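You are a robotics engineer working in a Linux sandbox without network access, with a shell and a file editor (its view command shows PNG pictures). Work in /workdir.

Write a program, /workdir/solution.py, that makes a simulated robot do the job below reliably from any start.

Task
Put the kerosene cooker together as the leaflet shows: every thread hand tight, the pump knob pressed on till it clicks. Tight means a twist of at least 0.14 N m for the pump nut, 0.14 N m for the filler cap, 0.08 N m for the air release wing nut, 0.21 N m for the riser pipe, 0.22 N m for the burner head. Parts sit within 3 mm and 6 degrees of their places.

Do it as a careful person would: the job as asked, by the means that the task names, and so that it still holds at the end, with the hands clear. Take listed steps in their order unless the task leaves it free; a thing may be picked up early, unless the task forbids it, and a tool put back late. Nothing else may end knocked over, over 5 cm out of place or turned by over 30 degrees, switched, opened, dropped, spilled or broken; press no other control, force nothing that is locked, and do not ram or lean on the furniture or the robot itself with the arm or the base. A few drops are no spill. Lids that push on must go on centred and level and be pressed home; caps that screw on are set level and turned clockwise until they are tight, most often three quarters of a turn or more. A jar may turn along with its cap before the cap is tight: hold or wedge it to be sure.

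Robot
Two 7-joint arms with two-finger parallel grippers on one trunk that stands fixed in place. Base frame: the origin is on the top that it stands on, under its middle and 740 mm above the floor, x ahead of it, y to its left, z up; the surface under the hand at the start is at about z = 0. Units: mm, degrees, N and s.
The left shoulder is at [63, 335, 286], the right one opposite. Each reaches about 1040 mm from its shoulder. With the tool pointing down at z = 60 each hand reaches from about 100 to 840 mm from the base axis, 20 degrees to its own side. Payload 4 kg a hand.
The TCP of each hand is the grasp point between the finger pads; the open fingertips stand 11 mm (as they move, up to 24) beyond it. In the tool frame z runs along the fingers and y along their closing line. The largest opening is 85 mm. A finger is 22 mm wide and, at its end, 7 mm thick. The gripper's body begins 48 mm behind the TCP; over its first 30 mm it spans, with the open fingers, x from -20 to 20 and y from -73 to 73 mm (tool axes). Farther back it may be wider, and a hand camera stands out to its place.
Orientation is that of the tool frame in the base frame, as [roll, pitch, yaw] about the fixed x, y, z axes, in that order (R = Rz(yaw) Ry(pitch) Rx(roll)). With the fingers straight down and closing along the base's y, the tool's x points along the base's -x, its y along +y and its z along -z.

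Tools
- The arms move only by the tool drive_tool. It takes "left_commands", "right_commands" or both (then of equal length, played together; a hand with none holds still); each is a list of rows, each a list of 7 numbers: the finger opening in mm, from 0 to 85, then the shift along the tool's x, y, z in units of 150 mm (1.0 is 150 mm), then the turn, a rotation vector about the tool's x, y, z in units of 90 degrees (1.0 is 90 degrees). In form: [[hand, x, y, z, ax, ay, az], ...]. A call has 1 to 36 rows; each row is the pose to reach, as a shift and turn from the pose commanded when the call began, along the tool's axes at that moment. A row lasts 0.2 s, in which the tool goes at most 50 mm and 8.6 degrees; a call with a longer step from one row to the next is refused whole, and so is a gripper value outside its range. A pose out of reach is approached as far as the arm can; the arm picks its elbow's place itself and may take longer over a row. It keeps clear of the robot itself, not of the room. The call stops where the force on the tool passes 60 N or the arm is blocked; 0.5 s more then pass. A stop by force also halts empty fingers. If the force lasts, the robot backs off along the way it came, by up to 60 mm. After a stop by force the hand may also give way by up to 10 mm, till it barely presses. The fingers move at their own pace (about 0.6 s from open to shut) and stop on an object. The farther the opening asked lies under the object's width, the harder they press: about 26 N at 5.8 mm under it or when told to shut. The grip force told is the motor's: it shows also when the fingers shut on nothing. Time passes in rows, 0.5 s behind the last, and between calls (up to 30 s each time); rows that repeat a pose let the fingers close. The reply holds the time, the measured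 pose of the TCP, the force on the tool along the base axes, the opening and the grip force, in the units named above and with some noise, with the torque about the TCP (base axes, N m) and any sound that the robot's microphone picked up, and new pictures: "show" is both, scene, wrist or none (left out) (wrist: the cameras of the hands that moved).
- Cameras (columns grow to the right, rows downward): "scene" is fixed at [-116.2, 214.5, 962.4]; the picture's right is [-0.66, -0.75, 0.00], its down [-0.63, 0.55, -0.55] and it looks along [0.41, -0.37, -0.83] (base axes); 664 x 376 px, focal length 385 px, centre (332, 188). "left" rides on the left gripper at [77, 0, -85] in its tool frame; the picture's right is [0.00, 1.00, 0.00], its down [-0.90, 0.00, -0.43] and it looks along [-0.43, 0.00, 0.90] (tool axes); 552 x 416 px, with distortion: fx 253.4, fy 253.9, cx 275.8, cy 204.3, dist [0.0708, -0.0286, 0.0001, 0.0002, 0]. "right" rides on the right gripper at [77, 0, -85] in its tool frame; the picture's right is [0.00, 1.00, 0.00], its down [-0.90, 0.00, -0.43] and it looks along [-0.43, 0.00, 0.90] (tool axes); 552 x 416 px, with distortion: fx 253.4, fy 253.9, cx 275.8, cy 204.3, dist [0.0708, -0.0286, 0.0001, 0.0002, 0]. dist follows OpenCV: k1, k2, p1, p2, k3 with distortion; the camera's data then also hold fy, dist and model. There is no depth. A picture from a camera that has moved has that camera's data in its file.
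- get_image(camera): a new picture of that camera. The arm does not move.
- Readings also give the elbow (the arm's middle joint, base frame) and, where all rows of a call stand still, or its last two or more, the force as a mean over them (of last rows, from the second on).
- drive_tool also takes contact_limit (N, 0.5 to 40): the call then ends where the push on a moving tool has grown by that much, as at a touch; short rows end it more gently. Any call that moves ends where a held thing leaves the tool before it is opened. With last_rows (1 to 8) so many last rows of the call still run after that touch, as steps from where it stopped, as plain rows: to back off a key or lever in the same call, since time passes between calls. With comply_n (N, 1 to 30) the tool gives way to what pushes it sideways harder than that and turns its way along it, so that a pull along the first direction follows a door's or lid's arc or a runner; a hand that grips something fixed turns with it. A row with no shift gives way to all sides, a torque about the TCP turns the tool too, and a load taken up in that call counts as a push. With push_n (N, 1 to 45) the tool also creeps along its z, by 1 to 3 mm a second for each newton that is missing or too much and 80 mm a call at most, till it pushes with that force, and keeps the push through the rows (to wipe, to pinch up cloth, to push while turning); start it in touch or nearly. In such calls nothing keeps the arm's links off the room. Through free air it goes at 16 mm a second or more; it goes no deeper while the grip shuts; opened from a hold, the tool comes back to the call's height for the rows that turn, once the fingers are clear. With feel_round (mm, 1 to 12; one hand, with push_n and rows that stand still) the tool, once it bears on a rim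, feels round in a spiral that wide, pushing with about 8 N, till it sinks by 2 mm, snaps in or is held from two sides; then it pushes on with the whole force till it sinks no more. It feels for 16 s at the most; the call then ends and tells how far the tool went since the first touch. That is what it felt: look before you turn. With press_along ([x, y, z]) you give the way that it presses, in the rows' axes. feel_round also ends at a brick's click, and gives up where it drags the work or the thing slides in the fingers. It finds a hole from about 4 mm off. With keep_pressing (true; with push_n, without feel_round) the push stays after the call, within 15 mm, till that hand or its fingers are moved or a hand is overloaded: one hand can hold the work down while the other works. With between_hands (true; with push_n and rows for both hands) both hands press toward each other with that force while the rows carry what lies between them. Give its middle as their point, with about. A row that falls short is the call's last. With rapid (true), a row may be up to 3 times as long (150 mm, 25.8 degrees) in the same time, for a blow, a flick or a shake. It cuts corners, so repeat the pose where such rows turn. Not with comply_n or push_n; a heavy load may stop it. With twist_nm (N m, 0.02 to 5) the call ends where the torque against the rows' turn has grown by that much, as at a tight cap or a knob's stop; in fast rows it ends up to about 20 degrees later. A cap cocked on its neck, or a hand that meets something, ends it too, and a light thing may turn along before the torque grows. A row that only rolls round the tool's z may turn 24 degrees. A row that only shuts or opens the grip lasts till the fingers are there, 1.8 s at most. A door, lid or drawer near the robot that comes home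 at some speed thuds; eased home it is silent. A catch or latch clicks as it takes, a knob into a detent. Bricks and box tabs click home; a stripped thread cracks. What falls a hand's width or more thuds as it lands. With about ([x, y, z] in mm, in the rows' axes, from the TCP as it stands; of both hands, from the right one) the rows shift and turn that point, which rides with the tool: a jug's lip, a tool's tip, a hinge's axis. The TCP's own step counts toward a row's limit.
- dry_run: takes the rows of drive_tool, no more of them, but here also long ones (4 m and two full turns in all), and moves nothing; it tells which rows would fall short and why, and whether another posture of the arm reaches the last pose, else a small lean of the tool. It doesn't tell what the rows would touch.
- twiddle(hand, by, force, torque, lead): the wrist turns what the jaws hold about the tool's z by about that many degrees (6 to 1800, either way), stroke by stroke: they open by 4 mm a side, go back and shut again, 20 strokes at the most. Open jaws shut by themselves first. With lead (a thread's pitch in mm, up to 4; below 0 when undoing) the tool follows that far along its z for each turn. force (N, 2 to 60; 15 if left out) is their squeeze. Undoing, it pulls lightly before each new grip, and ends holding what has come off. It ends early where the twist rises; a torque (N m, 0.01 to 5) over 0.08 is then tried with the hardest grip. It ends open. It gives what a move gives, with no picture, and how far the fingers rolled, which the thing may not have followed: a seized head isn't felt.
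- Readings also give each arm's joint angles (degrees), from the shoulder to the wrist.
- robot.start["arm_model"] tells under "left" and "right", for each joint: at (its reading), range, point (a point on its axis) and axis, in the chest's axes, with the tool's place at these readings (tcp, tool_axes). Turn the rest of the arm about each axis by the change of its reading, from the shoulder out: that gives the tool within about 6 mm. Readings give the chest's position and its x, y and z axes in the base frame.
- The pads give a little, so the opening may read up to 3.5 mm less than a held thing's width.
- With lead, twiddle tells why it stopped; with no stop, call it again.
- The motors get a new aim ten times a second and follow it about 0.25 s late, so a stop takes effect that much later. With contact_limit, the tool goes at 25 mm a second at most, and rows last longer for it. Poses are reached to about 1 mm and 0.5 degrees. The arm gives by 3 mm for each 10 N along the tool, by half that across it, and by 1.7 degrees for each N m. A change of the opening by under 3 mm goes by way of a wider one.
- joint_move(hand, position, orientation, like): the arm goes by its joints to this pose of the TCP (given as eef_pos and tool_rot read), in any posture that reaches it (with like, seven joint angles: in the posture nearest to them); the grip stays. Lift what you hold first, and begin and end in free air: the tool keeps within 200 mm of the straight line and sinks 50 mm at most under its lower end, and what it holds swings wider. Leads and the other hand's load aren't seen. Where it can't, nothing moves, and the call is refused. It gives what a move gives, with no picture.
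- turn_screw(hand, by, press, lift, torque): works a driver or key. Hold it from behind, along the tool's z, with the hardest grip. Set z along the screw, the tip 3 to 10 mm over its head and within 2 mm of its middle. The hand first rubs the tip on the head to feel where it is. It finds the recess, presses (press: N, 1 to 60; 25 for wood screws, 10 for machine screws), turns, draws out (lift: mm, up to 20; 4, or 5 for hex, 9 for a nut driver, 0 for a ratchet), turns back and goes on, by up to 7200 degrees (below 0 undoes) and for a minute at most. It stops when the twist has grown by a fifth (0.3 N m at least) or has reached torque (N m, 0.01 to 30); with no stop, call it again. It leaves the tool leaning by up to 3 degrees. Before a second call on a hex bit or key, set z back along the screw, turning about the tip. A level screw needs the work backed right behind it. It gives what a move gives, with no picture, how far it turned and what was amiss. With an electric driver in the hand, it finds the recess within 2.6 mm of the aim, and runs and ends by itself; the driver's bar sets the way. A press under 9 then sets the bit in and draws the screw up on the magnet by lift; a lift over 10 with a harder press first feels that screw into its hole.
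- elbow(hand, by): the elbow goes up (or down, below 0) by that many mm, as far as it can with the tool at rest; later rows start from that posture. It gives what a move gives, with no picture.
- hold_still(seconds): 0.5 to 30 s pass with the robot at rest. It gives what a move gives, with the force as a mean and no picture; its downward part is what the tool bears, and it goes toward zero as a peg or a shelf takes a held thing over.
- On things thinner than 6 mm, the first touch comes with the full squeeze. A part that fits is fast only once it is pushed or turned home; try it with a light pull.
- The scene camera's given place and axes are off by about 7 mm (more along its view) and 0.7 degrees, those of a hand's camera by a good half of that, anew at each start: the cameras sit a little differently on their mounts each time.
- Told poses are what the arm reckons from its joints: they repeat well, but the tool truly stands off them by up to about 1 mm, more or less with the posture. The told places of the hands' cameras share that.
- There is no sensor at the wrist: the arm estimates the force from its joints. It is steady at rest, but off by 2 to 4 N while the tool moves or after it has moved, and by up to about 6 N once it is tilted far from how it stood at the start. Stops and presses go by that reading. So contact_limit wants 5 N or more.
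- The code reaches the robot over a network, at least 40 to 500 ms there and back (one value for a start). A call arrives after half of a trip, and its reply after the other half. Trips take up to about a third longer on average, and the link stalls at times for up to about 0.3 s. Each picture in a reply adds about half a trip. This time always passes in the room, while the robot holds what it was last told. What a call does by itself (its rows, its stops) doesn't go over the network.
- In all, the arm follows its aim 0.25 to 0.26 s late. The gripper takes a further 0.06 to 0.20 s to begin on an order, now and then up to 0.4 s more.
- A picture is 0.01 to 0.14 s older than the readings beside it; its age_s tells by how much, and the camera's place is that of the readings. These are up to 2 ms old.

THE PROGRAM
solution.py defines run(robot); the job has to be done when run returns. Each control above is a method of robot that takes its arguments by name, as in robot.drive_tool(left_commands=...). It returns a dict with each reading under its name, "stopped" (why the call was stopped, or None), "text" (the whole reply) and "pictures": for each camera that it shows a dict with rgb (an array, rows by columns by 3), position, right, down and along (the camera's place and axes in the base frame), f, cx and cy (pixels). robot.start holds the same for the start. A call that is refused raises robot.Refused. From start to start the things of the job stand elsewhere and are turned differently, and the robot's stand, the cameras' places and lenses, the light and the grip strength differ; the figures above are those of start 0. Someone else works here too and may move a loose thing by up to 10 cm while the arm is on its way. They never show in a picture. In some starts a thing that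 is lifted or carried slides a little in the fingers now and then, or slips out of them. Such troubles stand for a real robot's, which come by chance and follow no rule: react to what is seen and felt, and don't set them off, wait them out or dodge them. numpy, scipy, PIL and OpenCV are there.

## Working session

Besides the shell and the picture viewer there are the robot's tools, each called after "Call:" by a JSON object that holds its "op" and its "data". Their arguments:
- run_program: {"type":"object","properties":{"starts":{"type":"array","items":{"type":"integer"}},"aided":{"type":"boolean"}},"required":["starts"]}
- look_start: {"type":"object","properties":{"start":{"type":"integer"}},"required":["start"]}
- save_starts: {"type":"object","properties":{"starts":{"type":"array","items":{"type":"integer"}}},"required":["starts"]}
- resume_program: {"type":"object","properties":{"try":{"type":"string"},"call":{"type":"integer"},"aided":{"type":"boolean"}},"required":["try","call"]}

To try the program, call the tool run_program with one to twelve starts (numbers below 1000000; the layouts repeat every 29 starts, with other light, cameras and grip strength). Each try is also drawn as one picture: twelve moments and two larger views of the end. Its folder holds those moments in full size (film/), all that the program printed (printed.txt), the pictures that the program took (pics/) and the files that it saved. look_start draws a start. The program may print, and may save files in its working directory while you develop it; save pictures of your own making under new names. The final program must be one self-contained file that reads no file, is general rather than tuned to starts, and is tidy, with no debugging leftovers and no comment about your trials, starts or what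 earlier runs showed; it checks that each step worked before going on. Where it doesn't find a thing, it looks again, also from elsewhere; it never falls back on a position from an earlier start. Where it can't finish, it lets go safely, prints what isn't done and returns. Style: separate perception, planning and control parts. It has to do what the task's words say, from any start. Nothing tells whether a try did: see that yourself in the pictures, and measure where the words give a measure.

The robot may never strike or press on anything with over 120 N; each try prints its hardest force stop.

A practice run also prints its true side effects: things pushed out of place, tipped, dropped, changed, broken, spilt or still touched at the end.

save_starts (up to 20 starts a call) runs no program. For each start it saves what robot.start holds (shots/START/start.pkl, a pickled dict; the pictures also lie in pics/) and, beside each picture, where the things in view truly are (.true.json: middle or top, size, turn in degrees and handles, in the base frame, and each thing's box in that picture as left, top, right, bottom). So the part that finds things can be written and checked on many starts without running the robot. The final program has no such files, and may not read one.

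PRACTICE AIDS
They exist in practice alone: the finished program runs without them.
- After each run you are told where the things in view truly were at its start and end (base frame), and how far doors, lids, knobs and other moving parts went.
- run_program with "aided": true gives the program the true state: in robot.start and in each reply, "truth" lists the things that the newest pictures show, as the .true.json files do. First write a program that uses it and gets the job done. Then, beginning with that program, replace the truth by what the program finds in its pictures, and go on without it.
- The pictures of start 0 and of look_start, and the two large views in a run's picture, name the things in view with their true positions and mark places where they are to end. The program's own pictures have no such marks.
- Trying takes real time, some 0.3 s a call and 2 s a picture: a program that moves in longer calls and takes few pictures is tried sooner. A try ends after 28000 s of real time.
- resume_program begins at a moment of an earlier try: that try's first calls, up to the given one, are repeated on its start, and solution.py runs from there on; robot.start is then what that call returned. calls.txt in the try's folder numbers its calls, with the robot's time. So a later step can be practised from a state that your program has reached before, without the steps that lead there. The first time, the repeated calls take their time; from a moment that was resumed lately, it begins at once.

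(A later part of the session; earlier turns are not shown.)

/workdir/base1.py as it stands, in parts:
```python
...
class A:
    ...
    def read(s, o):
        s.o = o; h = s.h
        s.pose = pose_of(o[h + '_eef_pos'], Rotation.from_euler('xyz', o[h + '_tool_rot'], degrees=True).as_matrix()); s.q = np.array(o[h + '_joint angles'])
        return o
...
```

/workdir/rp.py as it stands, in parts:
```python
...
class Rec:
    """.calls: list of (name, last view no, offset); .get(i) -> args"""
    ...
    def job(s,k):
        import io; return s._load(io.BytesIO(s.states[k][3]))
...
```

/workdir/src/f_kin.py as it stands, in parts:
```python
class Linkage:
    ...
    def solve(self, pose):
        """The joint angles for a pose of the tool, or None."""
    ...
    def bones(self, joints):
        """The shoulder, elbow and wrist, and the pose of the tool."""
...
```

```bash
cd /workdir; grep -E "stroke|== |went" runs/019_start16/log.txt | cut -c1-140 | sed -n 20,125p; grep -n elbow runs/019_start16/calls.txt | head
```

```text
 206.8 #51   went left [ 318.2 -112.2  175. ] 1 tres 0.0 [59. 34. -1. 84.  0. 62. -0.]
 215.3 #53   went left [ 318.2 -112.2  175. ] 1 tres 0.0 [  60.   34.    1.   84.   -1.   61. -119.]
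 224.6 #55   went left [465.7 221.3 335. ] 1 tres 0.0 [14. 15. -2. 84.  1. 81. -1.]
 231.7 #56   went right [ 317.9 -111.8  175. ] 1 tres 0.0 [ 39.  14.  -2. 117.   1.  48. 120.]
 240.4 #58   went right [ 317.9 -111.8  175. ] 1 tres 0.0 [ 41.  14.   1. 118.   0.  48.   0.]
 249.1 #60   went right [ 317.9 -111.8  175. ] 1 tres 0.0 [  40.   14.    1.  118.   -0.   48. -119.]
 250.2 #61 == fibre washer cpu 61 mem 321 19:22:01
 293.1 #65   went right [ 137.6 -619.8  335. ] 3 tres 4.0 [-65.  -1.  10. 103.   0.  79.   0.]
 298.1 #66   went left [ 207.2 -279.1  157.7] 1 tres 0.0 [ 76.  50.   0.  55.  -0.  74. -76.]
 317.2 #74   went left [ 318.  -112.6  140.8] 2 tres 0.0 [59. 36. -1. 87.  1. 56. -4.]
 330.2 #82 == pump plunger cpu 65 mem 321 19:23:50
 340.0 #84   went left [133.7  31.2 208.2] 1 tres 0.0 [  77.    8.    1.  118.    0.   54. -106.]
 359.4 #91   went left [ 371.7 -107.9  219.6] 1 tres 0.0 [54. 35. -1. 74.  1. 71.  1.]
 374.9 #99 == air release wing nut cpu 68 mem 321 19:25:02
 380.7 #101   went left [272.1 117.9 335. ] 1 tres 0.0 [ 45.  -1.   0. 103.  -0.  78.   0.]
 388.1 #103   went right [ 537.1 -283.5  158.1] 2 tres 199.0 [  5.  32.  -1.  93.   1.  56. -76.]
 412.2 #111   went right [ 321.9 -167.6  156.1] 2 tres 25.0 [ 31.  13.  -1. 124.   0.  43.  92.]
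 427.2 #118   stroke 180/2160  twist -0.13 [ 322.3 -168.6  129.5] [ 43.1 -64.4]
 436.2 #121   stroke 360/2160  twist -0.21 [ 321.2 -168.9  128.4] [ 43.  -64.4]
 445.8 #124   stroke 540/2160  twist -0.08 [ 321.6 -168.3  128.4] [ 43.3 -64.2]
 454.8 #127   stroke 720/2160  twist -0.12 [ 322.2 -168.6  127.1] [ 43.5 -64.3]
 463.9 #130   stroke 900/2160  twist -0.07 [ 321.3 -168.6  126.9] [ 43.7 -63.7]
 473.0 #133   stroke 1080/2160  twist -0.11 [ 321.7 -168.6  126.7] [ 44.2 -63.2]
 482.1 #136   stroke 1260/2160  twist -0.02 [ 321.8 -168.5  125.8] [ 44.4 -63.1]
 491.4 #139   stroke 1440/2160  twist 0.02 [ 321.8 -168.6  125.4] [ 44.5 -62.8]
 500.6 #142   stroke 1620/2160  twist 0.02 [ 321.7 -168.8  125.7] [ 44.5 -62.5]
 509.9 #145   stroke 1800/2160  twist -0.01 [ 321.2 -168.5  124.8] [ 45.1 -62.6]
 519.1 #148   stroke 1980/2160  twist -0.08 [ 321.9 -168.7  124.2] [ 45.5 -61.6]
 532.1 #151   stroke 2160/2160  twist 0.17 [ 321.  -168.7  123.7] [ -39.7 -112.5]
 539.6 #154   stroke 2161/2160 RESISTED twist 0.10 [ 321.4 -168.6  123.7] [-97.4  17.3]
 544.7 #157   stroke 2165/2160 RESISTED twist -0.05 [ 320.8 -167.8  123.8] [-96.9  13.9]
 549.7 #160 == filler cap cpu 74 mem 321 19:30:10
 560.3 #163   went right [ 432.7 -322.2  155. ] 2 tres 0.0 [  0.  20.  -1. 113.   1.  47.  -2.]
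 574.8 #170   went left [465.7 221.3 335. ] 1 tres 0.0 [16. 15.  2. 84. -0. 81.  1.]
 584.3 #172   went right [ 268.1 -108.   146.8] 2 tres 0.0 [ 38.  14. -10. 126.   4.  41. 116.]
 601.7 #179   stroke 240/1080  twist 0.02 [ 268.4 -108.5  116.7] [ 54.  -84.4]
 613.5 #182   stroke 480/1080  twist 0.01 [ 268.2 -108.7  115.3] [ 77.4 -64.5]
 624.5 #185   stroke 720/1080  twist -0.05 [ 267.3 -108.6  114.2] [ 84.9 -58.1]
 636.1 #188   stroke 960/1080  twist 0.03 [ 268.3 -108.2  112.6] [ 83.1 -58.8]
 647.3 #191   stroke 1076/1080 RESISTED twist -0.05 [ 266.2 -109.8  112.7] [-47.5 -27.8]
 654.7 #194   stroke 1076/1080 RESISTED twist -0.08 [ 267.9 -109.2  112.7] [-88.8  51.4]
 659.8 #197 == pump nut cpu 79 mem 321 19:33:52
 671.6 #200   went right [ 514.7 -555.9  146.1] 2 tres 0.0 [-26.  36.   0.  88.  -0.  57.  -3.]
 692.7 #208   went right [ 375.1 -113.5  208.6] 2 tres 0.0 [ 32.  17.  -2. 106.   1.  57. 112.]
 714.4 #215   stroke 230/1080  twist -0.10 [ 374.8 -112.6  133.2] [ 57.6 -80.1]
 726.9 #218   stroke 460/1080  twist 0.01 [ 375.1 -112.7  132.1] [ 83.7 -61.1]
 738.1 #221   stroke 690/1080  twist 0.00 [ 374.6 -112.6  130.8] [ 83.8 -60.2]
 748.3 #224   stroke 920/1080  twist 0.17 [ 375.5 -112.6  130.3] [ 83.9 -60.1]
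 760.5 #227   stroke 1080/1080 RESISTED twist -0.26 [ 375.4 -112.4  130.1] [-41.6 -72.8]
 769.7 #230   stroke 1120/1080  twist 0.25 [ 375.9 -112.8  129.8] [-86.5  13. ]
 775.0 #233   stroke 1120/1080 RESISTED twist -0.10 [ 376.4 -112.8  130.2] [-95.7  46.5]
 779.6 #236 == pump knob cpu 84 mem 321 19:37:41
 790.3 #239   went right [ 535.5 -351.7  152.6] 2 tres 0.0 [ -3.  32.  -0.  94.   0.  54. -12.]
 807.2 #247   went right [ 376.2 -112.6  216. ] 2 tres 0.0 [ 34.  16.  -1. 105.   0.  59.  -7.]
 822.5 #256 == riser pipe cpu 88 mem 321 19:38:41
 834.4 #259   went right [ 210.  -589.8  335. ] 2 tres 0.0 [-44.  -2.  16. 103.   0.  79.  -0.]
 837.9 #260   went left [ 286.8 -243.2  154.5] 1 tres 0.0 [68. 49. -1. 59.  1. 72.  6.]
 861.2 #268   went left [ 322.3 -109.8  145.5] 2 tres 0.0 [ 59.  36.   0.  87.  -0.  57. -97.]
 876.4 #275   stroke 90/1080  twist -0.03 [ 322.1 -110.2  119.6] [-22.6 -21.6]
 883.7 #278   stroke 180/1080  twist 0.05 [ 322.4 -109.7  118.8] [-23.2 -22. ]
 890.8 #281   stroke 270/1080  twist 0.01 [ 322.1 -109.4  117.9] [-23.3 -22.2]
 897.6 #284   stroke 360/1080  twist 0.04 [ 322.4 -109.2  118.2] [-23.1 -22. ]
 904.6 #287   stroke 450/1080  twist -0.03 [ 322.2 -109.6  117.2] [-23.4 -22.3]
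 912.0 #290   stroke 540/1080  twist 0.02 [ 322.3 -109.8  117. ] [-23.2 -22.5]
 919.2 #293   stroke 630/1080  twist 0.06 [ 322.5 -109.7  116.8] [-22.9 -21.9]
 926.2 #296   stroke 720/1080  twist -0.04 [ 322.2 -109.3  116.4] [-23.7 -22.6]
 933.4 #299   stroke 810/1080  twist -0.14 [ 321.9 -109.8  116. ] [-23.7 -22.5]
 940.8 #302   stroke 900/1080  twist 0.01 [ 322.4 -109.6  115.6] [-23.9 -22.2]
 949.6 #305   stroke 990/1080  twist -0.03 [ 322.  -109.7  114.7] [19.7  5.6]
 958.9 #308   stroke 1080/1080  twist 0.20 [ 322.3 -109.6  115.1] [42.4 19.6]
 965.8 #311   stroke 1100/1080 RESISTED twist -0.18 [ 322.7 -109.7  115.1] [ 79.5 -30.5]
 971.7 #314   stroke 1126/1080 RESISTED twist -0.23 [ 322.3 -109.9  114.6] [ 79.9 -24.9]
 977.1 #317 == priming dish cpu 97 mem 321 19:42:53
 986.0 #320   went right [ 381.3 -455.9  150.1] 2 tres 2.0 [-23.  18.  -2. 118.   1.  44.   6.]
1004.0 #328   went left [349.8 252.4 335. ] 2 tres 0.0 [ 20.  -1.   6. 103.  -0.  78.   0.]
1009.9 #330   went right [ 322.1 -109.3  199. ] 2 tres 0.0 [ 37.  13.  -4. 114.   1.  54. -13.]
1024.6 #338 == burner head cpu 102 mem 428 19:44:06
1033.1 #341   went right [ 582.2 -458.1  173.5] 2 tres 0.0 [-14.  37.   0.  79.  -0.  64.  -1.]
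1057.9 #350   went right [ 322.9 -109.7  230.3] 3 tres 0.0 [ 40.  10.   0. 111.   0.  59. 148.]
1077.0 #357   stroke 240/1200  twist 0.08 [ 322.  -109.   198.2] [ 39.6 -79.7]
1089.5 #360   stroke 480/1200  twist 0.04 [ 321.5 -110.1  197.5] [ 89.9 -45.7]
1101.4 #363   stroke 720/1200  twist -0.01 [ 321.4 -109.8  197.1] [ 90.4 -45.8]
1113.5 #366   stroke 960/1200  twist -0.06 [ 321.  -109.6  195.5] [ 90.4 -45.1]
1124.9 #369   stroke 1096/1200 RESISTED twist -0.08 [ 320.8 -111.4  195.4] [-53.9 -10.2]
1131.5 #372   stroke 1097/1200 RESISTED twist 0.07 [ 322.1 -110.3  194.9] [-105.4   78.8]
1136.2 #375 == inner burner cap cpu 107 mem 428 19:47:50
1186.3 #386   went right [ 423.7 -540.   335. ] 1 tres 0.0 [-31.  15.  -1.  83.   0.  82.  -0.]
159:159 548.5 s elbow
196:196 658.7 s elbow
235:235 778.5 s elbow
316:316 976.0 s elbow
374:374 1135.1 s elbow
```

```bash
cd /workdir; cat > r6.py <<'E'
exec(open('rp.py').read())
for k in (0,9,16,21,25,4):
    R=Rec(f'019_start{k}')
    for s in (3,4,5,7,9):
        if s not in R.states: continue
        for a in R.job(s).bench.arms:
            if abs(a.joints[2])>30:
                L=a.linkage; j=L.solve(a.aim); b,t=L.bones(a.joints)
                print(k,s,a.side,a.joints.round(),'elbow',b[1].round(),'top',L.bones(j)[0][1].round(),j.round(),'res',(t-a.pose)[:3,3].round(1))
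E
python r6.py; grep -B1 -A2 elbow runs/019_start16/calls.txt | head -30
```

```text
0 4 right [ -7.  46. -80. 113.  49.  67.  63.] elbow [ 358. -367.  581.] top [ 163. -238.  683.] [ 42.  19.  -0. 114.  -0.  47. 114.] res [10.5  8.5 -8.9]
0 5 right [-15.  13. -52. 126.  14.  47.  84.] elbow [ 152. -354.  696.] top [ 106. -303.  703.] [ 31.   7.  -0. 127.   0.  46. 101.] res [11.   1.6 -2.1]
0 9 right [-12.  13. -58. 112.  13.  62.  56.] elbow [ 153. -350.  696.] top [  97. -302.  704.] [ 37.   6.  -0. 113.  -0.  60.  70.] res [11.4  2.7 -2.4]
9 7 right [-14.  53. -82. 104.  54.  75.  47.] elbow [ 385. -411.  540.] top [ 206. -242.  670.] [ 31.  24.  -0. 106.  -0.  50.  99.] res [ 10.    7.8 -10.3]
9 9 right [-29.  34. -76. 102.  35.  73.  67.] elbow [ 265. -443.  635.] top [ 157. -294.  694.] [ 20.  14.  -0. 103.   0.  63. 103.] res [13.8  2.8 -6.9]
16 3 right [-24.  37. -82. 121.  43.  62.  39.] elbow [ 291. -433.  622.] top [ 132. -285.  698.] [ 32.  12.  -0. 123.   0.  46.  87.] res [13.7  4.5 -7.3]
16 4 right [ -4.  26. -66. 123.  32.  50.  86.] elbow [ 245. -342.  664.] top [ 121. -265.  697.] [ 47.  12.  -0. 125.  -0.  43. 121.] res [11.2  5.7 -5.1]
16 5 right [-13.  43. -78. 108.  46.  69.  66.] elbow [ 342. -393.  592.] top [ 175. -251.  683.] [ 35.  19.  -0. 110.   0.  51. 112.] res [10.9  6.8 -8.5]
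16 7 left [ 79.  38.  34.  86. -23.  63. -53.] elbow [107.  76. 618.] top [184. 121. 630.] [ 59.  35.   0.  85.   0.  60. -72.] res [-1.4  6.   5.1]
16 9 right [-17.  37. -89. 108.  38.  75. 103.] elbow [ 301. -405.  623.] top [ 111. -287.  701.] [ 40.   9.  -0. 110.  -0.  61. 146.] res [13.7  7.2 -7.8]
21 3 left [ 54.  36.  51.  95. -31.  64. -58.] elbow [205. 126. 624.] top [252. 250. 652.] [ 23.  30.   0.  94.  -0.  57. -86.] res [-8.1  4.4  5.9]
21 4 left [ 52.  42.  43.  83. -30.  66. -85.] elbow [237. 108. 597.] top [287. 210. 619.] [  28.   38.    0.   81.    0.   61. -108.] res [-6.   4.5  5.5]
21 5 left [ 68.  32.  56. 103. -31.  62. -71.] elbow [144. 120. 641.] top [210. 240. 669.] [  31.   25.    0.  101.   -0.   54. -101.] res [-7.9  6.3  5.9]
21 9 left [ 58.  31.  48.  86. -24.  73. -46.] elbow [174. 145. 646.] top [223. 240. 663.] [ 29.  26.   0.  85.  -0.  69. -67.] res [-7.   5.4  4.8]
25 3 right [-60.  30. -57. 111.  31.  56.  46.] elbow [ 165. -514.  649.] top [ 187. -375.  684.] [-20.  19.  -0. 112.  -0.  49.  77.] res [ 9.3 -5.5 -5.1]
25 4 right [-78.  30. -66. 119.  35.  53.  71.] elbow [ 105. -537.  649.] top [ 155. -384.  692.] [-30.  15.  -0. 121.   0.  44. 108.] res [ 8.9 -8.8 -6.2]
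25 5 right [-67.  44. -90. 120.  48.  69.  45.] elbow [ 174. -601.  587.] top [ 142. -346.  698.] [-11.  11.  -0. 121.  -0.  47. 101.] res [14.8 -3.8 -8.7]
25 7 right [ -73.   33.  -74.  121.   39.   56. -101.] elbow [ 127. -549.  639.] top [ 151. -364.  695.] [-20.  13.  -0. 122.   0.  44. -57.] res [11.  -7.6 -6.8]
25 9 right [-73.  14. -62. 112.  14.  62. 102.] elbow [  88. -424.  695.] top [ 100. -345.  704.] [-21.   6.  -0. 114.   0.  60. 117.] res [ 9.2 -9.5 -2.6]
4 3 left [ 71.  30.  56.  98. -27.  67. -59.] elbow [127. 133. 652.] top [193. 239. 675.] [ 34.  23.   0.  96.  -0.  61. -85.] res [-7.6  7.1  5.7]
4 4 left [ 62.  38.  39.  88. -26.  63. -99.] elbow [184.  99. 615.] top [247. 182. 632.] [  38.   35.    0.   87.    0.   58. -121.] res [-4.5  5.3  4.7]
4 5 right [ 17.  45. -62.  91.  42.  70.  71.] elbow [ 345. -244.  583.] top [ 189. -166.  651.] [ 52.  30.  -0.  92.  -0.  58. 107.] res [ 6.7  7.6 -8.4]
4 7 left [ 76.  38.  57.  98. -35.  64. -10.] elbow [122.  78. 617.] top [214. 197. 654.] [ 41.  29.   0.  97.  -0.  54. -42.] res [-6.8  6.9  6.4]
4 9 right [ 24.  34. -38.  80.  21.  74. 114.] elbow [ 276. -234.  634.] top [ 200. -183.  654.] [ 46.  29.  -0.  81.   0.  71. 131.] res [ 5.2  4.2 -4.9]
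158 546.4 s drive_tool
159 548.5 s elbow
160 549.7 s drive_tool
161 553.0 s drive_tool
--
195 656.3 s drive_tool
196 658.7 s elbow
197 659.8 s drive_tool
198 662.5 s drive_tool
--
234 776.5 s drive_tool
235 778.5 s elbow
236 779.6 s drive_tool
237 782.4 s drive_tool
--
315 973.2 s drive_tool
316 976.0 s elbow
317 977.1 s drive_tool
318 980.0 s drive_tool
--
373 1133.0 s drive_tool
374 1135.1 s elbow
375 1136.2 s drive_tool
376 1140.8 s drive_tool
```

```bash
cd /workdir; for s in 3 4 9 25 7 1 21 0 16; do echo "=== $s"; grep -nE "SETBACK|STOPPED|HEARD|SEARCH|== " runs/019_start$s/log.txt | grep -v "no free way None travel<view_from" | cut -c1-190 | awk '/== /{h=$0;next}{if(h){print h;h=""};print}' | head -34; done
```

```text
=== 3
175: 838.1 #276 == pump knob cpu 92 mem 297 19:40:19
187: 867.8 #292 HEARD snap
192: 874.3 #296 == riser pipe cpu 96 mem 297 19:41:09
210: 930.8 #323 SETBACK it slipped out of the fingers [320.3 119.   26.3] call<drive<glide<lift<take
211: 930.8 #323 SEARCH riser pipe [320.3 119.   26.3]
212: 932.0 #324 STOPPED right stopped (left hand): the held thing left the tool; the commanded pose is now the measured one [ 320.2 -179.9  335.1] [-1.2, 2.2, -1.1]
213: 932.0 #324 SETBACK the right arm was stopped on its way None swing<follow<park<travel<view_from<explore<search<
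224: 961.4 #338 SETBACK it slipped out of the fingers [321.1 118.9  25.9] call<drive<glide<lift<take
225: 961.4 #338 SEARCH riser pipe [321.1 118.9  25.9]
226: 962.9 #339 STOPPED left stopped in row 1 (left hand): the held thing left the tool; the commanded pose is now the measured one [320.5 119.2  87.6] [0.9, 0.2, -1.0]
227: 962.9 #339 SETBACK the left hand met something None glide<follow<park<travel<view_from<explore<search<
263:1124.3 #410 == priming dish cpu 115 mem 314 19:47:46
270:1141.3 #419 SETBACK the left arm has no free way None travel<align<insert<mount
280:1164.2 #433 SETBACK the left arm has no free way None travel<align<insert<mount
290:1185.5 #447 SETBACK the left arm has no free way None travel<align<insert<mount
300:1206.2 #461 SETBACK the left arm has no free way None travel<align<insert<mount
310:1227.8 #475 SETBACK the left arm has no free way None travel<align<insert<mount
320:1249.4 #489 SETBACK the left arm has no free way None travel<align<insert<mount
330:1270.9 #503 SETBACK the left arm has no free way None travel<align<insert<mount
339:1292.3 #517 SETBACK it slipped out of the fingers [ 235.3 -397.2   30.1] call<drive<glide<lift<take
340:1292.3 #517 SEARCH priming dish [ 235.3 -397.2   30.1]
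341:1293.5 #518 STOPPED left stopped (left hand): the held thing left the tool; the commanded pose is now the measured one [ 235.1 -397.2   90.5] [0.0, -0.6, 1.1]
342:1293.5 #518 SETBACK the left arm was stopped on its way None swing<follow<park<travel<view_from<explore<search<
386:1444.9 #581 == inner burner cap cpu 152 mem 385 19:57:21
390:1457.8 #586 SETBACK it isn't where it was seen [ 285.9 -579.    18.5] confirm<take
391:1457.8 #586 SEARCH inner burner cap [ 285.9 -579.    18.5]
415:1555.2 #616 SETBACK it isn't where it was seen [ 370.  -390.    21.5] confirm<take
416:1555.2 #616 SEARCH inner burner cap [ 370.  -390.    21.5]
=== 4
82: 329.2 #103 == air release wing nut cpu 83 mem 343 19:24:40
88: 347.8 #112 STOPPED left stopped in row 5 (left hand): the held thing left the tool; the commanded pose is now the measured one [ 233.2 -105.7  138.8] [2.2, 0.9, 0.6]
89: 347.8 #112 SETBACK it slipped out of the fingers [ 233.4 -106.9   38.5] call<drive<glide<lift<take
90: 347.8 #112 SEARCH air release wing nut [ 233.4 -106.9   38.5]
196: 797.6 #296 == pump knob cpu 111 mem 343 19:38:59
227: 931.2 #348 HEARD snap
301:1199.9 #475 == inner burner cap cpu 147 mem 376 19:50:12
317:1269.7 #492 SETBACK the pictures of it don't agree None take
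334:1336.8 #508 SETBACK the pictures of it don't agree None take
351:1402.7 #524 SETBACK the pictures of it don't agree None take
364:1446.7 #536 SETBACK it isn't where it was seen [ 369.7 -392.5   18.5] confirm<take
365:1446.7 #536 SEARCH inner burner cap [ 369.7 -392.5   18.5]
392:1566.7 #563 SETBACK the pictures of it don't agree None take
409:1635.5 #579 SETBACK the pictures of it don't agree None take
426:1704.7 #595 SETBACK the pictures of it don't agree None take
443:1773.3 #611 SETBACK the pictures of it don't agree None take
527:2000.3 #716 == cooker leg cpu 366 mem 376 20:09:36
533:2016.8 #725 SETBACK it slipped out of the fingers [196.4 221.1 185.3] call<drive<glide<lift<take
534:2016.8 #725 SEARCH cooker leg [196.4 221.1 185.3]
535:2018.2 #726 STOPPED right stopped (right hand): the held thing left the tool; the commanded pose is now the measured one [196.5 220.3 278.8] [0.1, -1.7, -1.5]
536:2018.2 #726 SETBACK the right arm was stopped on its way None swing<follow<travel<view_from<explore<search<recov
=== 9
2:  27.9 #14 SETBACK the right arm refused a move (it found no way there; nothing moved) None call<swing<follow<travel<view_from<explore<survey<
83: 337.1 #101 == air release wing nut cpu 76 mem 309 19:24:56
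121: 467.2 #163 STOPPED left stopped in row 2 (left hand): it sank and bears again, or is held from two sides; the commanded pose is now the measured one [ 352.  -119.5  130.4] [2.3, 2.9, 0.
193: 892.7 #300 == pump knob cpu 103 mem 309 19:41:37
206: 936.0 #318 HEARD snap
248:1160.1 #403 == priming dish cpu 113 mem 309 19:49:10
250:1168.0 #405 HEARD pop, thud
354:1545.4 #545 == cooker leg cpu 169 mem 407 20:00:28
361:1571.8 #555 HEARD thud
362:1571.8 #555 STOPPED right stopped (right hand): the held thing left the tool; the commanded pose is now the measured one [ 486.5 -126.4  280.8] [0.4, -0.1, -1.3]
363:1571.8 #555 SETBACK it slipped out of the fingers [318.3 -36.6 341.2] call<swing<follow<travel<align<insert<mount
364:1571.8 #555 SEARCH cooker leg [318.3 -36.6 341.2]
402:1696.2 #601 == cooker leg cpu 188 mem 407 20:04:18
406:1706.1 #605 SETBACK it isn't where it was seen [137.7  13.6 105.5] confirm<take
407:1706.1 #605 SEARCH cooker leg [137.7  13.6 105.5]
435:1811.9 #635 == pan support cpu 199 mem 407 20:06:47
450:1882.5 #652 STOPPED left stopped (left hand): the held thing left the tool; the commanded pose is now the measured one [372.5 -79.7 320.4] [-2.1, 2.2, 0.3]
451:1882.5 #652 SETBACK it slipped out of the fingers [ 421.6 -142.9  265.4] call<swing<follow<travel<align<insert<mount
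452:1882.5 #652 SEARCH pan support [ 421.6 -142.9  265.4]
488:2142.8 #711 SETBACK it isn't where it was seen [ 289.7 -100.6   11. ] confirm<take
489:2142.8 #711 SEARCH pan support [ 289.7 -100.6   11. ]
=== 25
54: 213.7 #68 == pump plunger cpu 76 mem 300 19:23:08
58: 219.9 #71 SETBACK it isn't where it was seen [ 169.3 -301.    46. ] confirm<take
59: 219.9 #71 SEARCH pump plunger [ 169.3 -301.    46. ]
99: 505.7 #133 SETBACK it isn't where it was seen [ 169.  -303.2   46. ] confirm<take
100: 505.7 #133 SEARCH pump plunger [ 169.  -303.2   46. ]
160: 721.5 #216 SETBACK it doesn't go on None insert<mount
259:1142.3 #387 == pump knob cpu 143 mem 312 19:47:18
271:1173.5 #403 HEARD snap
341:1435.7 #519 == inner burner cap cpu 160 mem 361 19:56:40
346:1454.6 #525 SETBACK it isn't where it was seen [501.7 105.   13.1] confirm<take
347:1454.6 #525 SEARCH inner burner cap [501.7 105.   13.1]
=== 7
145: 640.5 #217 == pump knob cpu 76 mem 294 19:35:18
157: 673.5 #232 HEARD snap
227: 945.8 #350 == inner burner cap cpu 95 mem 356 19:44:21
231: 956.3 #353 SETBACK it isn't where it was seen [455.2 254.1  13.5] confirm<take
232: 956.3 #353 SEARCH inner burner cap [455.2 254.1  13.5]
273:1214.2 #415 SETBACK it isn't where it was seen [ 557.7 -438.2   13.5] confirm<take
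274:1214.2 #415 SEARCH inner burner cap [ 557.7 -438.2   13.5]
312:1474.4 #475 SETBACK it isn't where it was seen [453.2 208.5  13.6] confirm<take
313:1474.4 #475 SEARCH inner burner cap [453.2 208.5  13.6]
324:1525.5 #486 SETBACK it isn't where it was seen [447.1 362.8  13.7] confirm<take
325:1525.5 #486 SEARCH inner burner cap [447.1 362.8  13.7]
346:1635.7 #510 SETBACK it isn't where it was seen [452.3 198.9  13.5] confirm<take
347:1635.7 #510 SEARCH inner burner cap [452.3 198.9  13.5]
366:1719.7 #529 SETBACK it isn't where it was seen [454.9 208.2  13.5] confirm<take
367:1719.7 #529 SEARCH inner burner cap [454.9 208.2  13.5]
408:1965.4 #591 SETBACK it isn't where it was seen [453.2 208.3  12.8] confirm<take
409:1965.4 #591 SEARCH inner burner cap [453.2 208.3  12.8]
465:2267.2 #673 SETBACK it isn't where it was seen [  30.  -640.    13.5] confirm<take
466:2267.2 #673 SEARCH inner burner cap [  30.  -640.    13.5]
=== 1
74: 293.9 #91 == air release wing nut cpu 68 mem 310 19:23:54
78: 303.6 #95 SETBACK it isn't where it was seen [ 169.8 -146.3   14. ] confirm<take
79: 303.6 #95 SEARCH air release wing nut [ 169.8 -146.3   14. ]
134: 590.0 #163 SETBACK it isn't where it was seen [ 170.9 -146.3   14. ] confirm<take
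135: 590.0 #163 SEARCH air release wing nut [ 170.9 -146.3   14. ]
=== 21
123: 551.0 #186 == pump nut cpu 73 mem 309 19:32:37
128: 565.2 #191 SETBACK it isn't where it was seen [107.2 -33.2  15.5] confirm<take
129: 565.2 #191 SEARCH pump nut [107.2 -33.2  15.5]
154: 704.4 #232 == pump knob cpu 87 mem 309 19:37:06
167: 744.7 #250 HEARD snap
=== 0
2:  24.6 #14 SETBACK the right arm refused a move (it found no way there; nothing moved) None call<swing<follow<travel<view_from<explore<survey<
3:  28.9 #16 SETBACK the right arm refused a move (it found no way there; nothing moved) None call<swing<follow<travel<view_from<explore<survey<
208: 854.5 #319 == pump knob cpu 114 mem 317 19:42:09
221: 887.0 #335 HEARD snap
427:1517.7 #635 == pan support cpu 186 mem 366 20:01:41
468:1648.0 #702 STOPPED right stopped in row 2 (right hand): it sank and bears again, or is held from two sides; the commanded pose is now the measured one [333.6 -82.6 255.6] [-2.7, 0.0, -0
471:1650.5 #704 SETBACK it doesn't go on None insert<mount
517:1796.3 #780 SETBACK it doesn't go on None insert<mount
563:1941.4 #856 SETBACK it doesn't go on None insert<mount
609:2086.7 #932 SETBACK it doesn't go on None insert<mount
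647:2193.4 #986 SETBACK it can't be lined up None align<insert<mount
648:2193.4 #986 SETBACK the right arm can't reach the place None travel<set_down<put_back
649:2193.4 #986 SETBACK the right arm can't reach the place None travel<set_down<put_back
650:2193.4 #986 SETBACK the right arm can't reach the place None travel<set_down<put_back
651:2193.4 #986 SETBACK the right arm can't reach the place None travel<set_down<put_back
652:2193.4 #986 SETBACK the right arm can't reach the place None travel<set_down<put_back
653:2193.4 #986 SETBACK the right arm can't reach the place None travel<set_down<stand_clear<run<run<<module><_run_
=== 16
152: 779.6 #236 == pump knob cpu 84 mem 321 19:37:41
164: 816.3 #252 HEARD snap
236:1136.2 #375 == inner burner cap cpu 107 mem 428 19:47:50
238:1140.8 #376 SETBACK the right arm has no free way None travel<take
240:1144.7 #377 SETBACK the right arm has no free way None travel<take
242:1148.5 #378 SETBACK the right arm has no free way None travel<take
244:1152.6 #379 SETBACK the right arm has no free way None travel<take
246:1157.1 #380 SETBACK the right arm has no free way None travel<take
248:1161.5 #381 SETBACK the right arm has no free way None travel<take
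250:1166.2 #382 SETBACK the right arm has no free way None travel<take
252:1170.6 #383 SETBACK the right arm has no free way None travel<take
254:1174.6 #384 SETBACK the right arm has no free way None travel<take
256:1178.6 #385 SETBACK the right arm has no free way None travel<take
```

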